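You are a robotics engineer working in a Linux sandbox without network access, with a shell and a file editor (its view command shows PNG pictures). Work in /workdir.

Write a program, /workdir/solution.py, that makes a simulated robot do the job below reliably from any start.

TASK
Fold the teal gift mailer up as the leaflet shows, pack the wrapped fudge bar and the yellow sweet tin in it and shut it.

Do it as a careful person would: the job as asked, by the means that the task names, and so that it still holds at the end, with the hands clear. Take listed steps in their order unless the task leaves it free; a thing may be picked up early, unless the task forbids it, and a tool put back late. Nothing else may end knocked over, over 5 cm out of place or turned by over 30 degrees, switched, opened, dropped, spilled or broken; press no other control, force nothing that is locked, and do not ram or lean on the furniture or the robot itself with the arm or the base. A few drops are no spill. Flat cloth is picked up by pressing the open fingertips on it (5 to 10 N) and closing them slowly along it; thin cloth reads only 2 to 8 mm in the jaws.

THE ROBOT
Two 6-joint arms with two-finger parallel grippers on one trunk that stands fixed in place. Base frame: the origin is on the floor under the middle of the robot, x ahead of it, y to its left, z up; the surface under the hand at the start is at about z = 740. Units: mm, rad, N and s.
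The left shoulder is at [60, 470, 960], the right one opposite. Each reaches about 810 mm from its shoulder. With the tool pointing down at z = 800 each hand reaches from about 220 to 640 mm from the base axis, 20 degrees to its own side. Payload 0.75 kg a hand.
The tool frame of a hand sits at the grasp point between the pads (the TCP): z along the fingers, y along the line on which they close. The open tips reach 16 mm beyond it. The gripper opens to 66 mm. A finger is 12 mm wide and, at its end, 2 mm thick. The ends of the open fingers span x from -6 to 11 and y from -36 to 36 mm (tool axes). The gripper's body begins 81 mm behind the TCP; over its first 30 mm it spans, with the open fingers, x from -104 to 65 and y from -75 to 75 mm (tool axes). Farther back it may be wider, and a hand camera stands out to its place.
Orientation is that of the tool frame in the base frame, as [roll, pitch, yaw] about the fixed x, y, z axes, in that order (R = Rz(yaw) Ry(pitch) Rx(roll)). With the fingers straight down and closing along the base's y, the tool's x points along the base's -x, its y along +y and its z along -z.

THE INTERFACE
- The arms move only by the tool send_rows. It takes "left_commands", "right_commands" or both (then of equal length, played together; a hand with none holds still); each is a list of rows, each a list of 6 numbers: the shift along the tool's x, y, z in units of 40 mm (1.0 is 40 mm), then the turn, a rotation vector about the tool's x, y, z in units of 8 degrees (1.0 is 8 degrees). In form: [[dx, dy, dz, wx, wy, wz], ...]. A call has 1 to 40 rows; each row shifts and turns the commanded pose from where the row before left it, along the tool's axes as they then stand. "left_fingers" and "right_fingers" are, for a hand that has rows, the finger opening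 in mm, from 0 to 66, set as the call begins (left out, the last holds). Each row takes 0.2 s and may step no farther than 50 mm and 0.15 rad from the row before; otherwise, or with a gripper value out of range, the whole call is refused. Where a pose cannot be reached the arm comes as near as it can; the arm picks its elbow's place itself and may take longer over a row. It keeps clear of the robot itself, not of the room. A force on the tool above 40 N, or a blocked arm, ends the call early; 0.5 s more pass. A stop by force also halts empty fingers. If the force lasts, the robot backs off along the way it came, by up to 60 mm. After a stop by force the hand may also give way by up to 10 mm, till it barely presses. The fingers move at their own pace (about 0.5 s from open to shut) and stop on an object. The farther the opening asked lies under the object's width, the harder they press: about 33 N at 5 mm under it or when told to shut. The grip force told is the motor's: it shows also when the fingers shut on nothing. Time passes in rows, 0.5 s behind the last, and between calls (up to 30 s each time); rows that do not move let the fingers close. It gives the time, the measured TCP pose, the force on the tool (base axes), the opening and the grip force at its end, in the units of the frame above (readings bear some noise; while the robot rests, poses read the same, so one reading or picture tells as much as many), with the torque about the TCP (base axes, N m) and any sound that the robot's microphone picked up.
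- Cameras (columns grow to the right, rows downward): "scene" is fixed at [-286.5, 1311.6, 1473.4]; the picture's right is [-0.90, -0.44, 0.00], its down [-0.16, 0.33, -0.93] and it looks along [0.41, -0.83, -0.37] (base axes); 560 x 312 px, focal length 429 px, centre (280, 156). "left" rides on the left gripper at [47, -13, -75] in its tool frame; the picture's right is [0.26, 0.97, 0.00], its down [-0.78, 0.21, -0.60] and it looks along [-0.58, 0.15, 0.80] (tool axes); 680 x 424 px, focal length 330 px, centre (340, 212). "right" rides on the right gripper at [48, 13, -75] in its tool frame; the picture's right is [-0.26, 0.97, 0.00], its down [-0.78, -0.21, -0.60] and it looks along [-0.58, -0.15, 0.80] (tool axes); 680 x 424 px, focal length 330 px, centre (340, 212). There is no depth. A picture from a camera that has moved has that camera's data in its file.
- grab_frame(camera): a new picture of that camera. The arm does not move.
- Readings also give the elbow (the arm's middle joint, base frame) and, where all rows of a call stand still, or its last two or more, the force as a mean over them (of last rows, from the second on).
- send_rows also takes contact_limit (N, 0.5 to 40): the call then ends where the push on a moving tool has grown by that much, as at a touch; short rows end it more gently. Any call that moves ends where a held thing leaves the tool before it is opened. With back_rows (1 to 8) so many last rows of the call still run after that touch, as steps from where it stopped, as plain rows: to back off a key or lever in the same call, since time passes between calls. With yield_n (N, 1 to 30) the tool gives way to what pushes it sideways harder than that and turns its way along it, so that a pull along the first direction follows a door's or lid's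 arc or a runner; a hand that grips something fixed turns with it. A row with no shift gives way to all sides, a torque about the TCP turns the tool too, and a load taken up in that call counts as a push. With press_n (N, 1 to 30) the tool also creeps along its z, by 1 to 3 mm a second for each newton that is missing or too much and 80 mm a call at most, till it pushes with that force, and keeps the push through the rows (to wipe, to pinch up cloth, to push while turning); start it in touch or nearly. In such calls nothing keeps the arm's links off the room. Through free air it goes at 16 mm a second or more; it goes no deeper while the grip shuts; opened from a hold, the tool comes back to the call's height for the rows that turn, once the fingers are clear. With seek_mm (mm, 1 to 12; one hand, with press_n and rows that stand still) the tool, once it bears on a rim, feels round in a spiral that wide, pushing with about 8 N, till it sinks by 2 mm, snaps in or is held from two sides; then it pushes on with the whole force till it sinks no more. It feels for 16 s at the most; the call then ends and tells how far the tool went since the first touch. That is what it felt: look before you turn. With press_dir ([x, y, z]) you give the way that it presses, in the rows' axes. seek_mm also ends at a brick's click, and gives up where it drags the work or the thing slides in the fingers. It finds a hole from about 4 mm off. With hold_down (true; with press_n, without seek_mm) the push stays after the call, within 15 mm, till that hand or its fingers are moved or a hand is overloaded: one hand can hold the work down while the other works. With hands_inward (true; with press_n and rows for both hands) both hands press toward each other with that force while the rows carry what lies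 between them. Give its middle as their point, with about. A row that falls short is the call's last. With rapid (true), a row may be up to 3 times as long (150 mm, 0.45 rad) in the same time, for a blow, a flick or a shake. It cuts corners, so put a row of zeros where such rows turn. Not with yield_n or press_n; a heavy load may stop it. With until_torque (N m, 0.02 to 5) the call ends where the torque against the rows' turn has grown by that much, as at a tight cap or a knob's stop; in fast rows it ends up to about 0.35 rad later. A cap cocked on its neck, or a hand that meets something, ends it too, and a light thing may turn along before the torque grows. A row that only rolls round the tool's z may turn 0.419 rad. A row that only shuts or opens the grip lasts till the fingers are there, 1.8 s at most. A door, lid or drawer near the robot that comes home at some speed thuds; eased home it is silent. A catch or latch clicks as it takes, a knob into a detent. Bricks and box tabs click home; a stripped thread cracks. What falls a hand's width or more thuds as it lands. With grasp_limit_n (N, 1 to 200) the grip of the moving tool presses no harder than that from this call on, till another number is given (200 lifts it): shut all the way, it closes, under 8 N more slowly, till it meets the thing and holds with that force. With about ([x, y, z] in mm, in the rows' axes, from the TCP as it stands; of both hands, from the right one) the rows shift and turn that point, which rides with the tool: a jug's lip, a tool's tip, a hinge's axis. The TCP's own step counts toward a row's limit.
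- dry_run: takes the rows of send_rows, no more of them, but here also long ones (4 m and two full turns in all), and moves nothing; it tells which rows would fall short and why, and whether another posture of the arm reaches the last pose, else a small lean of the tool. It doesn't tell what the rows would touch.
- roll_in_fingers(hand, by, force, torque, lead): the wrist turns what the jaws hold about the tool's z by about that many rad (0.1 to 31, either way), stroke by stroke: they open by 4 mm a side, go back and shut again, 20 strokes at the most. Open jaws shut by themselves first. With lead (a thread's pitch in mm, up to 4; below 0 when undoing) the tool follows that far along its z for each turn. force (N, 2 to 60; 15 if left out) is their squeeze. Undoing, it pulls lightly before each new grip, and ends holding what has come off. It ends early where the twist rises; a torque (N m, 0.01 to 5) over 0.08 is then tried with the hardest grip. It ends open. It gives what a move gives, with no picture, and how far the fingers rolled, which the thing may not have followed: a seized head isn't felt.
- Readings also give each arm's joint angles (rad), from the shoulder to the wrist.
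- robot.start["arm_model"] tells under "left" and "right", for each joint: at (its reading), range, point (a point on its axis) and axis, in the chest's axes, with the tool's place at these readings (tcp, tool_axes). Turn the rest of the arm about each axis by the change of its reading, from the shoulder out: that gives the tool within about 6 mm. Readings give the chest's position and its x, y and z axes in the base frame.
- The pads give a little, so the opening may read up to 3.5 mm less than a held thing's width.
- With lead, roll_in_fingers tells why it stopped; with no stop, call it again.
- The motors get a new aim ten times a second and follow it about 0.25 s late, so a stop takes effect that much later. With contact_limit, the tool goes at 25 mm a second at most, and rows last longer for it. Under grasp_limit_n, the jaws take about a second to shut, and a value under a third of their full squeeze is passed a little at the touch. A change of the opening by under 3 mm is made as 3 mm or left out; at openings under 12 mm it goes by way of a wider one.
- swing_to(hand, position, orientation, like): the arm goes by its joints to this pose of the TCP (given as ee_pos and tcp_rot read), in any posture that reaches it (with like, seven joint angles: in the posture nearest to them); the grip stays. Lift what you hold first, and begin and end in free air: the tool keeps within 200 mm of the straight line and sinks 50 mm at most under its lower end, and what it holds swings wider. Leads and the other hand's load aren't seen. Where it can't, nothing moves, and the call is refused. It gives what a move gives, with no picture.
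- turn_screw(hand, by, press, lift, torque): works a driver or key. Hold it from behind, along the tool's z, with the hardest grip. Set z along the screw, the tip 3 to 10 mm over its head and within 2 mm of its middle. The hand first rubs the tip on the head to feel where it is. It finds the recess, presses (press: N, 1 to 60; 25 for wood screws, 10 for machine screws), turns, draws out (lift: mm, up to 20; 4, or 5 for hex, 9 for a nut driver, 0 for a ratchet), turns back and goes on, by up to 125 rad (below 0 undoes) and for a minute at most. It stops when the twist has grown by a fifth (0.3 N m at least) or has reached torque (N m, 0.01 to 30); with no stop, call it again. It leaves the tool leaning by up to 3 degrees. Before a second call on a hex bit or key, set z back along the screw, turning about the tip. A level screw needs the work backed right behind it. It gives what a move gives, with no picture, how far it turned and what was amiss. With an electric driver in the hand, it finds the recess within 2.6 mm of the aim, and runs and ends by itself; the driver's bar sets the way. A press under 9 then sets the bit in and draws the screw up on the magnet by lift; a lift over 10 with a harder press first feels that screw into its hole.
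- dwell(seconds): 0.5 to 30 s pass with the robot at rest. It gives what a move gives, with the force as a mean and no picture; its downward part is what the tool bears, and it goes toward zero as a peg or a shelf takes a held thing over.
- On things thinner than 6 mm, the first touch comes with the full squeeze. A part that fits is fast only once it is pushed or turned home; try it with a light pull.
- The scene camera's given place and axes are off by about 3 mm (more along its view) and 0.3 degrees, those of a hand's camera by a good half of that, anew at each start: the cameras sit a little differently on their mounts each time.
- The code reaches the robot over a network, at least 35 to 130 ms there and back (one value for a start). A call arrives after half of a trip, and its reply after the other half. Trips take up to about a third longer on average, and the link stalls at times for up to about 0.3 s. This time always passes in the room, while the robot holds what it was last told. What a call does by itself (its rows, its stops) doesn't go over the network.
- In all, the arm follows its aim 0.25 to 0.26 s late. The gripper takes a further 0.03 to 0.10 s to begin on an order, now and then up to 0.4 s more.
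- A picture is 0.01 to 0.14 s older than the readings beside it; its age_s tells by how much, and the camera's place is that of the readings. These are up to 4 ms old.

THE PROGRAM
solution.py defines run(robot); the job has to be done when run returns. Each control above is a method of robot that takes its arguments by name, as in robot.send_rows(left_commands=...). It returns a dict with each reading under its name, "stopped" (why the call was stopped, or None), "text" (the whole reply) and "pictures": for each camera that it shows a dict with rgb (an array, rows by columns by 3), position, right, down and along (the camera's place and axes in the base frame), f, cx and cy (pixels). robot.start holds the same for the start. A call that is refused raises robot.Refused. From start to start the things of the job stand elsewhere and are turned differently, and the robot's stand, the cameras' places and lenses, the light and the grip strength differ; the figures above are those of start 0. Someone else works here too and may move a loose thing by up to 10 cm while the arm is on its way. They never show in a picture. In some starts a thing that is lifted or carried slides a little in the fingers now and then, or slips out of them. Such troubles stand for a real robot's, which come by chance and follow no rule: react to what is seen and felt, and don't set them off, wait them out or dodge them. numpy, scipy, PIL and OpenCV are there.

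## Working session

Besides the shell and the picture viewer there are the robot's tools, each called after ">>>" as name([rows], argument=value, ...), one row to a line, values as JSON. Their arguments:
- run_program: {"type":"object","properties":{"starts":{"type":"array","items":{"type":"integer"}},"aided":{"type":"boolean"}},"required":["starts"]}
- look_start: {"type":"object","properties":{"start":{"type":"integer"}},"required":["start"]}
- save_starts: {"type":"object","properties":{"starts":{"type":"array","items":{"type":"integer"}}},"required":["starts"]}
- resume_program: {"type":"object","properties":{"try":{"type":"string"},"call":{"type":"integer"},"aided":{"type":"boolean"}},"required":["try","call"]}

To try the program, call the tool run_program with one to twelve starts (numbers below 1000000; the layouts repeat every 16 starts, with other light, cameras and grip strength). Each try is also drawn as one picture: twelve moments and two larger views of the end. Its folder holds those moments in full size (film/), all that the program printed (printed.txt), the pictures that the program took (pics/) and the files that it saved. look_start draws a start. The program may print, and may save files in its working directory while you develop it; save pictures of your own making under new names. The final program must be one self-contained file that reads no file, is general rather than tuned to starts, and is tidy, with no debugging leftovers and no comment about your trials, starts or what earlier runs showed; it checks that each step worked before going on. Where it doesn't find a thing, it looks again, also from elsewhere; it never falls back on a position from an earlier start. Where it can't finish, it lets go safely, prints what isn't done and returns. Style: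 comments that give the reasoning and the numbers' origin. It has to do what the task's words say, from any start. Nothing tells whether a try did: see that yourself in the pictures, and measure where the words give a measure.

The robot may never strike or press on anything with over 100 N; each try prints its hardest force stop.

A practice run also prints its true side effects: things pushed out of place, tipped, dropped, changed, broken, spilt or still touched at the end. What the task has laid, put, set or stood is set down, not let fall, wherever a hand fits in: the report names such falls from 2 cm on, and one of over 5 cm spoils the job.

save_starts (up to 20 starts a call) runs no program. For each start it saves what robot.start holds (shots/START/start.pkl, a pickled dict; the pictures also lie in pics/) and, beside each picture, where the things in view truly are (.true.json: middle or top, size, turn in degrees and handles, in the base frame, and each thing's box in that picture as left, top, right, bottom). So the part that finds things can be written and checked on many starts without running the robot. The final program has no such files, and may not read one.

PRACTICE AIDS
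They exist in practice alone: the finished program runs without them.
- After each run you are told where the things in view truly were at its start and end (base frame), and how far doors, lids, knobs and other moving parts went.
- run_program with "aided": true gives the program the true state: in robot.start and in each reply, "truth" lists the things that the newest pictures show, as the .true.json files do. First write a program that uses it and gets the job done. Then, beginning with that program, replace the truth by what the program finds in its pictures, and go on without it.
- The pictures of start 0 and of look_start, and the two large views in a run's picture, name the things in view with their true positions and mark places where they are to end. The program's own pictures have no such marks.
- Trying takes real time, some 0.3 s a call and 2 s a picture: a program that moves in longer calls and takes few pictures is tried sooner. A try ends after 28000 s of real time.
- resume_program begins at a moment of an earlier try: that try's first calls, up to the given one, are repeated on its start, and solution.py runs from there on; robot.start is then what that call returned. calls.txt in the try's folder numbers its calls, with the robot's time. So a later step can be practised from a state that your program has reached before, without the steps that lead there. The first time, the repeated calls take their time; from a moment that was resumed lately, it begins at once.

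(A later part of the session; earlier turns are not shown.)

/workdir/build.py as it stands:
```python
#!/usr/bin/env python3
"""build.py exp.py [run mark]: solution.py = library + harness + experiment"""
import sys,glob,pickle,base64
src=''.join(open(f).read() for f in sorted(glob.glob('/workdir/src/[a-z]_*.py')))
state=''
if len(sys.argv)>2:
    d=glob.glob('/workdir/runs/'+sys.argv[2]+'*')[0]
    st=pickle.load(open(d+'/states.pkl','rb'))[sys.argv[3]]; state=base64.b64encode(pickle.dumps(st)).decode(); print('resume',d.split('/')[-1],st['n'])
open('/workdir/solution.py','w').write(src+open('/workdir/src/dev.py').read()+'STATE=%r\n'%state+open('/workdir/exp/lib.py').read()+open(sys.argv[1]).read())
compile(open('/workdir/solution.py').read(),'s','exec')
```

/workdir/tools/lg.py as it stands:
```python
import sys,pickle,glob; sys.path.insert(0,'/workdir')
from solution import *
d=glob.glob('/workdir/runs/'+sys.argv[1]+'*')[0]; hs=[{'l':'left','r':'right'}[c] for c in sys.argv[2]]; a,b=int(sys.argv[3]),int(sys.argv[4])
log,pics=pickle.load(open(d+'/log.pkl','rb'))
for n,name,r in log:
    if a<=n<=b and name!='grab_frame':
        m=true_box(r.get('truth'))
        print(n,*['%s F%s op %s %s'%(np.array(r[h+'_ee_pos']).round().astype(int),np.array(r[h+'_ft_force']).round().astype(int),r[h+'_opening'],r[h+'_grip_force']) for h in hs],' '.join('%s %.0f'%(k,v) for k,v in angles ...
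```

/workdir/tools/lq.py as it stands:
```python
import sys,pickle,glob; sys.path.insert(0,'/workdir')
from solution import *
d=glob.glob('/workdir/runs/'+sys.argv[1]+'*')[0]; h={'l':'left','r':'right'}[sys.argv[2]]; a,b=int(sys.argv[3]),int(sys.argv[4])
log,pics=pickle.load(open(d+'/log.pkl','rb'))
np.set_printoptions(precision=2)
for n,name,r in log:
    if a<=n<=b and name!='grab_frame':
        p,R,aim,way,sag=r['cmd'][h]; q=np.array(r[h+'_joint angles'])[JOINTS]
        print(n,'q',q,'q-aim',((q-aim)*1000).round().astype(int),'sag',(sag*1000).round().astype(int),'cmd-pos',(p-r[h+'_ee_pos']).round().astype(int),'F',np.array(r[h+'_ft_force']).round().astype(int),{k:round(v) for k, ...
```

>>> resume_program(try="037_start13", call=212, aided=true)

```text
start 13: the program ran to its end; ended at 654 s after 30 calls; force stops 0; side effects: giftbox front is still touched; giftbox left roll is still touched; picture: runs/041_start13/film.png
truly, at the start (base frame, mm): teal gift mailer middle [327.0, -157.0, 741.0], turned -77.0 degrees; wrapped fudge bar middle [303.0, 149.0, 749.0], turned 3.0 degrees; teal gift mailer inside top [331.0, -156.0, 743.0], turned -77.0 degrees; yellow sweet tin middle [497.0, 104.0, 749.0], turned 19.0 degrees; teal gift mailer left inner wall middle [285.0, 24.0, 741.0], turned to 0.0 degrees (shut 90.0, open 0.0); teal gift mailer left wall top middle [293.0, -8.0, 741.0], turned to 0.0 degrees (shut 90.0, open 0.0); teal gift mailer left back ear middle [383.0, -33.0, 741.0], turned to 0.0 degrees (shut 90.0, open 0.0); teal gift mailer left outer wall middle [300.0, -41.0, 741.0], turned to -0.0 degrees (shut 90.0, open 0.0); teal gift mailer right outer wall middle [354.0, -273.0, 741.0], turned to -0.0 degrees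 (shut 90.0, open 0.0); teal gift mailer right wall top middle [361.0, -306.0, 741.0], turned to 0.0 degrees (shut 90.0, open 0.0); teal gift mailer right back ear middle [432.0, -244.0, 741.0], turned to 0.0 degrees (shut 90.0, open 0.0); teal gift mailer right inner wall middle [369.0, -338.0, 741.0], turned to 0.0 degrees (shut 90.0, open 0.0); teal gift mailer left lid wing middle [467.0, -23.0, 741.0], turned to 0.0 degrees (shut 90.0, open 0.0); teal gift mailer right front ear middle [271.0, -281.0, 741.0], turned to -0.0 degrees (shut 90.0, open 0.0); teal gift mailer back wall middle [409.0, -138.0, 741.0], turned to -0.0 degrees (shut 90.0, open 0.0); teal gift mailer left front ear middle [222.0, -70.0, 741.0], turned to -0.0 degrees (shut 90.0, open 0.0)
truly, at the end (base frame, mm): teal gift mailer middle [375.0, 75.0, 744.0], turned -89.0 degrees; wrapped fudge bar middle [252.0, 289.0, 749.0], turned -91.0 degrees; teal gift mailer inside top [379.0, 75.0, 745.0], turned -89.0 degrees; yellow sweet tin middle [329.0, 307.0, 749.0], turned -91.0 degrees; teal gift mailer right front ear middle [319.0, -34.0, 773.0], turned to -5.7 degrees (shut 90.0, open 0.0); teal gift mailer front wall middle [320.0, 75.0, 773.0], turned to 89.5 degrees (shut 90.0, open 0.0); teal gift mailer left front ear middle [343.0, 160.0, 771.0], turned to 89.5 degrees (shut 90.0, open 0.0); teal gift mailer left inner wall middle [373.0, 157.0, 774.0], turned to 96.0 degrees (shut 90.0, open 0.0); teal gift mailer left wall top middle [373.0, 161.0, 804.0], turned to 83.3 degrees (shut 90.0, open 0.0); teal gift mailer left outer wall middle [373.0, 164.0, 773.0], turned to 89.5 degrees (shut 90.0, open 0.0); teal gift mailer right wall top middle [377.0, -78.0, 746.0], turned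 to -0.2 degrees (shut 90.0, open 0.0); teal gift mailer right outer wall middle [376.0, -44.0, 746.0], turned to 0.1 degrees (shut 90.0, open 0.0); teal gift mailer right inner wall middle [377.0, -111.0, 746.0], turned to -0.1 degrees (shut 90.0, open 0.0); teal gift mailer back wall middle [428.0, 76.0, 775.0], turned to 88.4 degrees (shut 90.0, open 0.0); teal gift mailer lid middle [430.0, 77.0, 858.0], turned to -0.3 degrees (shut 90.0, open 0.0); teal gift mailer left lid wing middle [428.0, 177.0, 856.0], turned to 0.1 degrees (shut 90.0, open 0.0)
truly, parts that move: teal gift mailer left inner wall turns from 90 (shut) to 0 (open) degrees: 0 at the start, 0 to 109.8 on the way, 96 at the end; teal gift mailer left wall top turns from 90 (shut) to 0 (open) degrees: 0 at the start, 0 to 83.3 on the way, 83.3 at the end; teal gift mailer left back ear turns from 90 (shut) to 0 (open) degrees: 0 at the start, 0 to 0 on the way, 0 at the end; teal gift mailer left outer wall turns from 90 (shut) to 0 (open) degrees: -0 at the start, -0 to 90.4 on the way, 89.5 at the end; teal gift mailer right outer wall turns from 90 (shut) to 0 (open) degrees: -0 at the start, -0 to 2.3 on the way, 0.1 at the end; teal gift mailer right wall top turns from 90 (shut) to 0 (open) degrees: 0 at the start, -0.2 to 0.1 on the way, -0.2 at the end; teal gift mailer right back ear turns from 90 (shut) to 0 (open) degrees: 0 at the start, -8.6 to 0 on the way, -8.5 at the end; teal gift mailer right inner wall turns from 90 (shut) to 0 (open) degrees: 0 at the start, -0.1 to 0 on the way, -0.1 at the end
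214 (42, 46, 15, 50) l[ 3 68 57] e[5 2 2] | FW 86 BW 79 LID 1 lO 90 lT 53 lI 34 rFE -6 rBE -9 | 394,-29,-2
215 (50, 30, 0, 40) l[ 3 67 43] e[5 1 4] | lT 72 lI 41 | 394,-29,-2
   STOP 216 stopped in row 8 (left hand): the held thing left the tool; the commanded pose is now the measured one
216 (61, 32, 0, 29) l[ 4 69 35] e[0 0 0] | BW 81 lT 78 lI 57 | 395,-30,-2
217 (71, 36, 0, 19) l[ 4 77 35] e[6 1 3] | lO 88 lI 71 | 395,-30,-2
218 (80, 38, 0, 10) l[ 3 82 36] e[5 2 0] | FW 88 lI 88 | 395,-29,-2 tilt 1
220 pinched l[ 2 87 38] e[4 2 0] r[-56 -39  26] e[ 7 10 17] | lO 90 lT 70 lI 110 | 394,-27,-1 tilt 1
8.3
    221 heard: click, click
221 tilted l[ 1 89 37] e[ 7 -9 16] | BW 82 lT 80 lI 101 | 394,-27,-1 tilt 1
223 open l[ 3 87 87] e[5 2 2] | BW 88 TF 15 lT 76 lI 103 rO 2 | 394,-26,-2 tilt 2
226 pressed l[-4 85 65] e[ 10 -13  29] | lT 83 lI 96 rO 1 | 393,-28,-1 tilt 1
227 off l[ -5  86 104] e[-1  1  0] |  | 393,-28,-1 tilt 1
231 free | LID 0 | 405,-21,-2
mark left 231
238 gripped l[-54  39  32] e[0 1 0] | FW 89 | 407,-13,2 tilt 1
2.3
239 turned l[-55  38  33] e[-1  0  1] |  | 375,74,1 tilt 1
    241 right hand out of reach, approached as far as the arm can: row 3 (row 3: the arm would meet the robot's body; short by 7.0 mm and 0.0 rad)
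    242 right hand out of reach, approached as far as the arm can: row 2 (row 2: the arm would meet the robot's body; short by 5.0 mm and 0.017 rad)
Traceback (most recent call last):
  File "solution.py", line 1253, in run
    try: experiment(rig, **extra)
         ~~~~~~~~~~^^^^^^^^^^^^^^
  File "solution.py", line 1296, in experiment
    fold_ear(rig,R,box,wall)
    ~~~~~~~~^^^^^^^^^^^^^^^^
  File "solution.py", line 1065, in fold_ear
    rig.place({hand: start}, 80)
    ~~~~~~~~~^^^^^^^^^^^^^^^^^^^
  File "solution.py", line 349, in place
    raise Failed("a hand was held up on its way")
<run_path>.Failed: a hand was held up on its way
```

```bash
cd /workdir && python3 tools/lg.py 041 r 227 231 | sed 's/op \([0-9.]*\) \([0-9.]*\).* \([0-9-]*,[0-9-]*,[0-9-]* t.*\)/op \1 \2 \3/'; python3 tools/lg.py 041 l 232 242 | sed 's/op \([0-9.]*\) \([0-9.]*\).* \([0-9-]*,[0-9-]*,[0-9-]* t.*\)/op \1 \2 \3/'; python3 tools/lg.py 041 r 240 242 | cut -c1-40;  python3 tools/lq.py 041 r 240 242
```

```text
227 [333 -76 776] F[0 0 0] op 1.8 33.1 393,-28,-1 t1
228 [342 -67 796] F[ 0  1 -5] op 1.8 32.8 405,-20,-3 t3
229 [344 -66 798] F[ 2  1 -5] op 29.9 0.1 405,-21,-2 t0
230 [338 -95 851] F[ 5  6 -4] op 29.9 0.0 405,-21,-2 t0
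231 [ 293 -392 1044] F[5 3 1] op 29.9 0.0 405,-21,-2 t0
232 [386 101 871] F[ 8 -6 -3] op 34.0 0.1 405,-21,-2 t0
233 [356  64 839] F[0 0 3] op 34.0 0.1 405,-21,-2 t0
234 [359  33 790] F[-5  5  5] op 34.0 0.1 405,-21,-2 t0
235 [360  32 790] F[-4  4  5] op 34.0 0.3 405,-21,-2 t0
236 [360  33 789] F[ 0 -1  6] op 33.8 0.0 406,-21,-2 t0
237 [361  33 790] F[ 2 -3  7] op 34.0 0.6 406,-21,-2 t1
238 [360  34 788] F[ 0 -2  6] op 2.3 33.1 407,-13,2 t1
239 [328 124 788] F[ 5 -6 -2] op 2.1 33.3 375,74,1 t1
240 [328 125 788] F[ 5 -4 -2] op 2.1 32.4 375,75,1 t1
241 [328 125 788] F[ 4 -4 -3] op 1.8 33.0 375,75,1 t1
242 [328 125 788] F[ 4 -5 -1] op 1.8 33.1 375,75,1 t1
240 [276 -69 815] F[2 1 2] op 0.0 26.3 F
241 [278 -56 793] F[-2 -4  5] op 0.0 25.
242 [278 -55 792] F[-2 -4  4] op 0.0 26.
240 q [0.78 0.54 2.21 2.06 0.86 1.95] q-aim [ 21  -2 -25  14  32 -10] sag [ 21  42  -2 -19  26  18] cmd-pos [-16 -11 -24] F [2 1 2] {}
241 q [0.81 0.61 2.15 2.09 0.82 1.96] q-aim [-12 -23  11 -25  15   9] sag [  5  43  14 -33  10  28] cmd-pos [-15  -2 -27] F [-2 -4  5] {}
242 q [0.81 0.61 2.15 2.09 0.81 1.96] q-aim [-12 -20   6 -23  13   9] sag [ 15  59   5 -17  -1  23] cmd-pos [-16  -1 -32] F [-2 -4  4] {}
```

```bash
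cd /workdir && ls -la . src exp tools bak && wc -l src/*.py exp/*.py && cat m.sh
```

```text
.:
total 120
drwxr-xr-x 11 agent agent  4096 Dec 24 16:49 .
drwxr-xr-x 22 root  root   4096 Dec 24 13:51 ..
drwxr-xr-x  5 agent agent  4096 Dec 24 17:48 bak
-rwxr-xr-x  1 agent agent   663 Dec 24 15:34 build.py
drwxr-xr-x  2 agent agent  4096 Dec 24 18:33 exp
-rwxr-xr-x  1 agent agent   224 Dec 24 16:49 m.sh
drwxr-xr-x  2 agent agent  4096 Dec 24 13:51 pics
drwxr-xr-x 44 agent agent  4096 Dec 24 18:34 runs
drwxr-xr-x 18 agent agent  4096 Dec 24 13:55 shots
-rw-r--r--  1 agent agent 67887 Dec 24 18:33 solution.py
drwxr-xr-x  2 agent agent  4096 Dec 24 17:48 src
drwxr-xr-x  3 agent agent  4096 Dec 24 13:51 start0
drwxr-xr-x  2 agent agent  4096 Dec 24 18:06 tools
drwxr-xr-x  2 agent agent  4096 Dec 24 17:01 v

bak:
total 20
drwxr-xr-x  5 agent agent 4096 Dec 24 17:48 .
drwxr-xr-x 11 agent agent 4096 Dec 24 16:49 ..
drwxr-xr-x  2 agent agent 4096 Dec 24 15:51 src1
drwxr-xr-x  2 agent agent 4096 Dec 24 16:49 src_028
drwxr-xr-x  2 agent agent 4096 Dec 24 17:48 src_1748

exp:
total 84
drwxr-xr-x  2 agent agent 4096 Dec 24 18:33 .
drwxr-xr-x 11 agent agent 4096 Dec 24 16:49 ..
-rw-r--r--  1 agent agent  250 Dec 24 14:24 e1.py
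-rw-r--r--  1 agent agent  971 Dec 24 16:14 e10.py
-rw-r--r--  1 agent agent 1000 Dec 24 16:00 e11.py
-rw-r--r--  1 agent agent  614 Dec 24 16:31 e12.py
-rw-r--r--  1 agent agent  750 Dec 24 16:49 e13.py
-rw-r--r--  1 agent agent  316 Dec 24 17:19 e14.py
-rw-r--r--  1 agent agent  657 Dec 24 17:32 e15.py
-rw-r--r--  1 agent agent  326 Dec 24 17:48 e16.py
-rw-r--r--  1 agent agent  373 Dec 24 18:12 e17.py
-rw-r--r--  1 agent agent  862 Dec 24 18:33 e18.py
-rw-r--r--  1 agent agent 1165 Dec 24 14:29 e2.py
-rw-r--r--  1 agent agent 1657 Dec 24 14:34 e3.py
-rw-r--r--  1 agent agent 1187 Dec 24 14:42 e4.py
-rw-r--r--  1 agent agent  765 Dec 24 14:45 e5.py
-rw-r--r--  1 agent agent  945 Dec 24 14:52 e6.py
-rw-r--r--  1 agent agent 1163 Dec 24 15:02 e7.py
-rw-r--r--  1 agent agent 2307 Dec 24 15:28 e8.py
-rw-r--r--  1 agent agent  886 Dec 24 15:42 e9.py
-rw-r--r--  1 agent agent 1114 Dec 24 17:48 lib.py

src:
total 84
drwxr-xr-x  2 agent agent  4096 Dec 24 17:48 .
drwxr-xr-x 11 agent agent  4096 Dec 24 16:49 ..
-rw-r--r--  1 agent agent  4671 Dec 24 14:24 a_base.py
-rw-r--r--  1 agent agent  9911 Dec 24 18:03 b_motion.py
-rw-r--r--  1 agent agent 10429 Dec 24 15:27 c_blank.py
-rw-r--r--  1 agent agent  5037 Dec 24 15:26 d_survey.py
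-rw-r--r--  1 agent agent  6432 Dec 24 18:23 dev.py
-rw-r--r--  1 agent agent  3239 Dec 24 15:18 e_model.py
-rw-r--r--  1 agent agent  5565 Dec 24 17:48 f_route.py
-rw-r--r--  1 agent agent 13354 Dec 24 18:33 g_work.py

tools:
total 120
drwxr-xr-x  2 agent agent 4096 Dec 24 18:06 .
drwxr-xr-x 11 agent agent 4096 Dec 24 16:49 ..
-rw-r--r--  1 agent agent  885 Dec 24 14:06 c1.py
-rw-r--r--  1 agent agent 1130 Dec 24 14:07 c2.py
-rw-r--r--  1 agent agent 2880 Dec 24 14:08 c3.py
-rw-r--r--  1 agent agent 2475 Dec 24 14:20 c4.py
-rw-r--r--  1 agent agent  945 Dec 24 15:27 c5.py
-rw-r--r--  1 agent agent 1132 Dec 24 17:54 c6.py
-rw-r--r--  1 agent agent  471 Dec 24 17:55 c7.py
-rw-r--r--  1 agent agent 1994 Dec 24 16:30 clash.py
-rw-r--r--  1 agent agent 1025 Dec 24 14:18 f1.py
-rw-r--r--  1 agent agent 1852 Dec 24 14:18 f2.py
-rw-r--r--  1 agent agent 2245 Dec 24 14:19 f3.py
-rw-r--r--  1 agent agent 1199 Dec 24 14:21 f4.py
-rw-r--r--  1 agent agent 1333 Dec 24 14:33 f5.py
-rw-r--r--  1 agent agent 4349 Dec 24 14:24 fit0.py
-rw-r--r--  1 agent agent  902 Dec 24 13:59 geo.py
-rw-r--r--  1 agent agent 1075 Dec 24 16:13 k1.py
-rw-r--r--  1 agent agent 2011 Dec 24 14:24 kin.py
-rw-r--r--  1 agent agent  498 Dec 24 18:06 ld.py
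-rw-r--r--  1 agent agent  684 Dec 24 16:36 lg.py
-rw-r--r--  1 agent agent  702 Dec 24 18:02 lq.py
-rw-r--r--  1 agent agent 6072 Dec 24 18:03 mock.py
-rw-r--r--  1 agent agent  642 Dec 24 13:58 mont.py
-rw-r--r--  1 agent agent 1382 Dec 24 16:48 s1.py
-rw-r--r--  1 agent agent  705 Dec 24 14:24 t1.py
-rw-r--r--  1 agent agent  652 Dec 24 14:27 t2.py
-rw-r--r--  1 agent agent  664 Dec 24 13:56 tab.py
  142 src/a_base.py
  217 src/b_motion.py
  220 src/c_blank.py
  106 src/d_survey.py
  116 src/dev.py
   64 src/e_model.py
  112 src/f_route.py
  281 src/g_work.py
    6 exp/e1.py
   20 exp/e10.py
   22 exp/e11.py
   19 exp/e12.py
   19 exp/e13.py
   12 exp/e14.py
   21 exp/e15.py
   11 exp/e16.py
   12 exp/e17.py
   26 exp/e18.py
   26 exp/e2.py
   30 exp/e3.py
   24 exp/e4.py
   18 exp/e5.py
   20 exp/e6.py
   22 exp/e7.py
   50 exp/e8.py
   18 exp/e9.py
   22 exp/lib.py
 1656 total
#!/bin/bash
cd /workdir; ./build.py "$@" && python3 tools/mock.py ${ST:-13} 2>&1 | grep -a -o '!!.*\|.*Err.*\|.*Fail.*\|mock.*\|  File.*' | cut -c1-250 | awk '{k=$0; sub(/call [0-9]+/,"",k); if(k!=p) print; p=k}' | tail -30
```

```bash
cd /workdir && cat src/a_base.py src/b_motion.py
```

```text
import cv2
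import numpy as np
from scipy import ndimage as ndi
from scipy.optimize import least_squares
from scipy.spatial.transform import Rotation

TABLE = 740.0                        # height of the work top, from the task sheet
UP = np.array([0.0, 0.0, 1.0])
DOWN = np.diag([-1.0, 1.0, -1.0])    # fingers straight down, closing along the base's y
TIP = np.array([3.3, 0.0, 16.0])     # middle of the two fingertip edges in the tool frame
JOINTS = [0, 1, 3, 4, 5, 6]          # the third of the seven readings is a dummy


class Failed(Exception):
    """A step that could not be brought to its end."""


def vec(*a):
    return np.array(a, float)


def unit(v):
    return np.asarray(v, float) / np.linalg.norm(v)


def rot(w):
    """Rotation matrix of a rotation vector."""
    t = np.sqrt(w[0] * w[0] + w[1] * w[1] + w[2] * w[2])
    if t < 1e-12:
        return np.eye(3)
    x, y, z = w[0] / t, w[1] / t, w[2] / t
    k = np.array([[0, -z, y], [z, 0, -x], [-y, x, 0]])
    return np.eye(3) + np.sin(t) * k + (1 - np.cos(t)) * k @ k


def rotvec(m):
    return Rotation.from_matrix(m).as_rotvec()


def rx(deg):
    return rot((np.radians(deg), 0, 0))


def ry(deg):
    return rot((0, np.radians(deg), 0))


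def rz(deg):
    return rot((0, 0, np.radians(deg)))


def sind(deg):
    return np.sin(np.radians(deg))


def cosd(deg):
    return np.cos(np.radians(deg))


class Pose:
    """A rigid frame: origin p and axes R (columns)."""

    def __init__(self, p, R):
        self.p, self.R = np.array(p, float), np.array(R, float)

    def __matmul__(self, other):
        if isinstance(other, Pose):
            return Pose(self.R @ other.p + self.p, self.R @ other.R)
        return np.asarray(other, float) @ self.R.T + self.p

    def inv(self):
        return Pose(-self.R.T @ self.p, self.R.T)

    def moved(self, d):
        return Pose(self.p + d, self.R)

    def toward(self, other, u):
        return Pose(self.p + (other.p - self.p) * u, self.R @ rot(rotvec(self.R.T @ other.R) * u))

    def gap(self, other):
        """Distance in mm and angle in rad to another pose."""
        return np.linalg.norm(other.p - self.p), np.linalg.norm(rotvec(self.R.T @ other.R))

    def yaw(self):
        return np.degrees(np.arctan2(self.R[1, 0], self.R[0, 0]))


def flat(x, y, yaw):
    """A frame that lies on the work top."""
    return Pose((x, y, TABLE), rz(yaw))


class Chain:
    """Kinematics of one arm, from robot.start["arm_model"]."""

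    def __init__(self, start, name):
        m = start["arm_model"][name]
        chest = Pose(start["chest position"], np.array(start["chest axes"]).T)
        self.at = np.array(m["at"])[JOINTS]
        self.range = np.array(m["range"])[JOINTS]
        self.point = chest @ np.array(m["point"])[JOINTS]
        self.axis = np.array([unit(chest.R @ a) for a in np.array(m["axis"])[JOINTS]])
        axes = Rotation.from_matrix(np.array(m["tool_axes"]).T).as_matrix()
        self.tool = chest @ Pose(m["tcp"], axes)

    def links(self, q):
        """Tool pose, and a point on and the direction of each joint's axis."""
        R, t, points, axes = np.eye(3), np.zeros(3), [], []
        for point, axis, turn in zip(self.point, self.axis, q - self.at):
            points.append(R @ point + t)
            axes.append(R @ axis)
            step = rot(axis * turn)
            t = R @ (point - step @ point) + t
            R = R @ step
        return Pose(t, R) @ self.tool, np.array(points), np.array(axes)

    def fk(self, q):
        return self.links(q)[0]

    def ik(self, goal, q):
        """Joint angles nearest to q for a tool pose, and what is left of the error (mm)."""
        q = np.array(q, float)
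        for _ in range(40):
            tool, points, axes = self.links(q)
            err = np.r_[goal.p - tool.p, 200 * rotvec(goal.R @ tool.R.T)]
            if np.linalg.norm(err) < 0.05:
                break
            jac = np.vstack([np.cross(axes, tool.p - points).T, 200 * axes.T])
            step = np.linalg.solve(jac.T @ jac + 25 * np.eye(6), jac.T @ err)
            q = np.clip(q + step * min(1, 0.3 / np.abs(step).max()), *self.range.T)
        return q, np.linalg.norm(err)

    def gravity(self, q):
        """Rough gravity torque at each joint (N m); link masses typical of such an arm."""
        tool, pts, axes = self.links(q)
        mass = vec(0.8, 0.35, 0.4, 0.2, 0.7)
        middle = np.vstack([(pts[1:5] + pts[2:6]) / 2, tool @ (-8, 0, -95)])
        out = np.zeros(6)
        for j in range(1, 6):
            lever = (mass[j - 1:, None] * (middle[j - 1:] - pts[j])).sum(0) / 1000
            out[j] = np.cross(lever, -9.81 * UP) @ axes[j]
        return out


# ---------------------------------------------------------------- moving the arms

STIFFNESS = vec(90, 265, 240, 40, 95, 20)     # N m/rad of each joint: reported torque over its lag


class Hand:
    """One arm: its calibration, its commanded pose and its soft joints.

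    All poses outside this class are true poses of the fingertips' middle (TIP).
    """

    def __init__(self, start, name):
        self.name, self.side = name, 1 if name == "left" else -1
        self.chain = Chain(start, name)
        self.zero = np.zeros(6)              # true joint angle minus its reading
        self.shift = np.zeros(3)             # error of the arm's foot
        self.q = self.chain.at.copy()
        self.read(start)
        self.command = self.reading
        pic = start["pictures"][name]
        self.mount0 = self.reading.inv() @ camera_pose(pic)
        self.mount = self.mount0             # camera in the tool frame
        # A joint rests short of its command by sag + friction, both growing with its
        # load (rad, and rad per N m); starting values, refined in learn().
        self.sag, self.sag_load = np.zeros(6), vec(0, -2.3, -3.0, -8.0, -4.0, 0) / 1000
        self.friction = vec(5.0, 3.0, 2.0, 3.0, 2.0, 5.0) / 1000
        self.friction_load = vec(0, 1.2, 1.4, 0, 0, 0) / 1000
        self.way = np.zeros(6)               # the side of its friction each joint stands on
        self.aim = self.q.copy()             # the joint readings last aimed at

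    def read(self, reply):
        n = self.name
        self.reading = Pose(reply[n + "_ee_pos"], Rotation.from_euler("xyz", reply[n + "_tcp_rot"]).as_matrix())
        self.q = self.chain.ik(self.reading, np.array(reply[n + "_joint angles"])[JOINTS])[0]
        self.opening = reply[n + "_opening"]
        self.force = np.array(reply[n + "_ft_force"])

    def tool(self, q=None):
        return self.chain.fk((self.q if q is None else q) + self.zero).moved(self.shift)

    def tip(self, q=None):
        tool = self.tool(q)
        return Pose(tool @ TIP, tool.R)

    def goal(self):
        return self.tip(self.aim)

    def camera(self, q=None):
        return self.tool(q) @ self.mount

    def joints_for(self, tip, near):
        q, err = self.chain.ik(Pose(tip @ -TIP - self.shift, tip.R), near + self.zero)
        return q - self.zero, err

    def solve(self, tip):
        """Joint readings for a pose, in the usual posture: elbow up, wrist bent downward."""
        wrist = tip @ (0, 0, -216) - self.chain.point[1]
        waist = -self.side * np.arctan2(wrist[1], wrist[0])
        seed = vec(waist, 0.4, 1.2, 0, 1.5, 0)
        start = self.chain.fk(seed)
        roll = (start.R.T @ tip.R)[:2, 0]
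        seed[5] = np.arctan2(roll[1], roll[0]) * np.sign(start.R[:, 2] @ self.chain.links(seed)[2][5])
        q, err = self.joints_for(tip, seed)
        if abs(q[5]) > 3:                    # at the end of the roll: the other way round
            q, err = min((q, err), self.joints_for(tip, q * (1, 1, 1, 1, 1, -1)), key=lambda found: found[1])
        return q, err

    def arc(self, tip, lowest=0):
        """Poses on the way to tip that turn each joint evenly, kept above a height."""
        q, err = self.solve(tip)
        if err > 3:
            raise Failed("the %s hand cannot reach %s" % (self.name, np.round(tip.p)))
        count = int(np.abs(q - self.aim).max() / 0.08) + 2
        poses = [self.tip(self.aim + (q - self.aim) * u) for u in np.linspace(0, 1, count)[1:-1]]
        return [p.moved(UP * max(0, lowest - p.p[2])) for p in poses] + [tip]

    def loaded(self, tip, force, point=None):
        """Where to send the fingertips so that, held up at tip, they push with this force (at a point)."""
        q = self.joints_for(tip, self.aim)[0]
        _, points, axes = self.chain.links(q + self.zero)
        return self.tip(q + np.cross(axes, (tip.p if point is None else point) - self.shift - points) @ force / 1000 / STIFFNESS)

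    def lag(self, q, way):
        load = self.chain.gravity(q)
        return self.sag + self.sag_load * load + way * (self.friction + self.friction_load * np.abs(load))

    def rows(self, path):
        """Rows that take the fingertips through a list of poses, leading each joint by its lag."""
        qs, q = [], self.aim
        for pose in path:
            q, err = self.joints_for(pose, q)
            if err > 3:
                raise Failed("the %s hand cannot reach %s" % (self.name, np.round(pose.p)))
            qs.append(q)
        rows, last = [], self.aim
        for q in qs:
            # the lead changes sides over 2 mrad of travel, so that a resting joint is not shaken
            self.way = np.clip(self.way + (q - last) / 0.001, -1, 1)
            last = q
            target = self.chain.fk(q + self.lag(q, self.way))
            step = self.command.inv() @ target
            turn = rotvec(step.R)
            scale = min(1, 48 / max(np.linalg.norm(step.p), 1e-6), 0.145 / max(np.linalg.norm(turn), 1e-6))
            rows.append([float(v) for v in np.r_[step.p / 40, turn / np.radians(8)] * scale])
            self.command = self.command @ Pose(step.p * scale, rot(turn * scale))
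        self.aim = last
        return rows

    def learn(self, gain=0.8):
        """After a move through free air, what is left of the error is sag."""
        if np.abs(self.aim - self.q).max() < 0.15 and np.linalg.norm(self.force) < 18:
            self.sag += gain * np.clip(self.aim - self.q, -0.02, 0.02)

    def error(self):
        return self.tip().p - self.goal().p


def camera_pose(pic):
    axes = np.array([pic["right"], pic["down"], pic["along"]]).T
    return Pose(pic["position"], Rotation.from_matrix(axes).as_matrix())


def efforts(hand, keys):
    """Running length of a list of key poses, in mm; a radian of the tool or of a joint counts as 250."""
    q, out = hand.aim, [0.0]
    for a, b in zip(keys, keys[1:]):
        new = hand.joints_for(b, q)[0]
        shift, turn = a.gap(b)
        out.append(out[-1] + max(shift, 250 * turn, 250 * np.abs(new - q).max(), 1e-3))
        q = new
    return np.array(out)


def sample(keys, effort, count):
    """count poses along a list of key poses, evenly spaced in effort, without the first."""
    out = []
    for e in np.linspace(0, effort[-1], count + 1)[1:]:
        i = min(np.searchsorted(effort, e), len(keys) - 1)
        out.append(keys[i - 1].toward(keys[i], (e - effort[i - 1]) / (effort[i] - effort[i - 1])))
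    return out


class Rig:
    """Both arms and the cameras."""

    def __init__(self, robot):
        self.robot = robot
        self.left, self.right = Hand(robot.start, "left"), Hand(robot.start, "right")
        self.hands = (self.left, self.right)
        self.reply = robot.start
        self.box = None                      # the mailer, as last seen or folded

    def other(self, hand):
        return self.left if hand is self.right else self.right

    def take(self, reply):
        self.reply = reply
        for hand in self.hands:
            hand.read(reply)
        return reply

    def move(self, paths, speed=150, fingers=None, free=False, rest=0, **options):
        """Take hands along their key poses ({hand: [pose, ...]}), together, at speed mm/s.

        With free, the hands touch nothing, so what they lag by is learned as sag.
        Returns False if a force ended the move early.
        """
        keys = {h: [h.goal()] + ([p] if isinstance(p, Pose) else list(p)) for h, p in paths.items()}
        effort = {h: efforts(h, ks) for h, ks in keys.items()}
        count = int(np.ceil(max(e[-1] for e in effort.values()) / (0.2 * min(speed, 170))))
        poses = {h: sample(ks, effort[h], count) + [ks[-1]] * rest for h, ks in keys.items()}
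        for first in range(0, count + rest, 40):
            args = {h.name + "_commands": h.rows(p[first:first + 40]) for h, p in poses.items()}
            args.update({h.name + "_fingers": float(w) for h, w in (fingers or {}).items()})
            reply = self.take(self.robot.send_rows(**args, **options))
            if reply["stopped"]:
                self.stopped(paths)
                return False
        for hand in paths:
            if free is True or (free and hand in free):
                hand.learn()
        return True

    def stopped(self, hands):
        """After a stop the robot takes the measured pose as its command."""
        for hand in hands:
            hand.command, hand.aim, hand.way = hand.reading, hand.q.copy(), np.zeros(6)

    def place(self, paths, speed=150, fingers=None, within=1.2):
        """Move through free air and end within so many mm of the goal."""
        sag = {h: h.sag.copy() for h in paths}
        done = self.move(paths, speed, fingers, free=True, rest=1)
        for _ in range(3):
            off = {h: np.linalg.norm(h.error()) for h in paths if np.linalg.norm(h.error()) > within}
            if not off or not done:
                break
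            goals = {h: h.goal() for h in off}
            for hand in off:
                hand.aim = hand.q.copy()
            # a hand that gets no nearer is not sagging: it is held up by something
            done = self.move(goals, 40, free=True) and all(np.linalg.norm(h.error()) < max(5, 0.7 * off[h]) for h in off)
        if not done:
            for hand in paths:
                hand.sag = sag[hand]
            raise Failed("a hand was held up on its way")

    def grip(self, fingers, rows=4, **options):
        self.move({h: h.goal() for h in fingers}, fingers=fingers, rest=rows - 1, **options)

    def look(self, hand):
        """A picture from a hand's camera, with the joint readings it was taken at."""
        pic = dict(self.robot.grab_frame(camera=hand.name)["pictures"][hand.name])
        reading = camera_pose(pic) @ hand.mount0.inv()
        pic.update(hand=hand, q=hand.chain.ik(reading, hand.q)[0], opening=hand.opening)
        return pic
```

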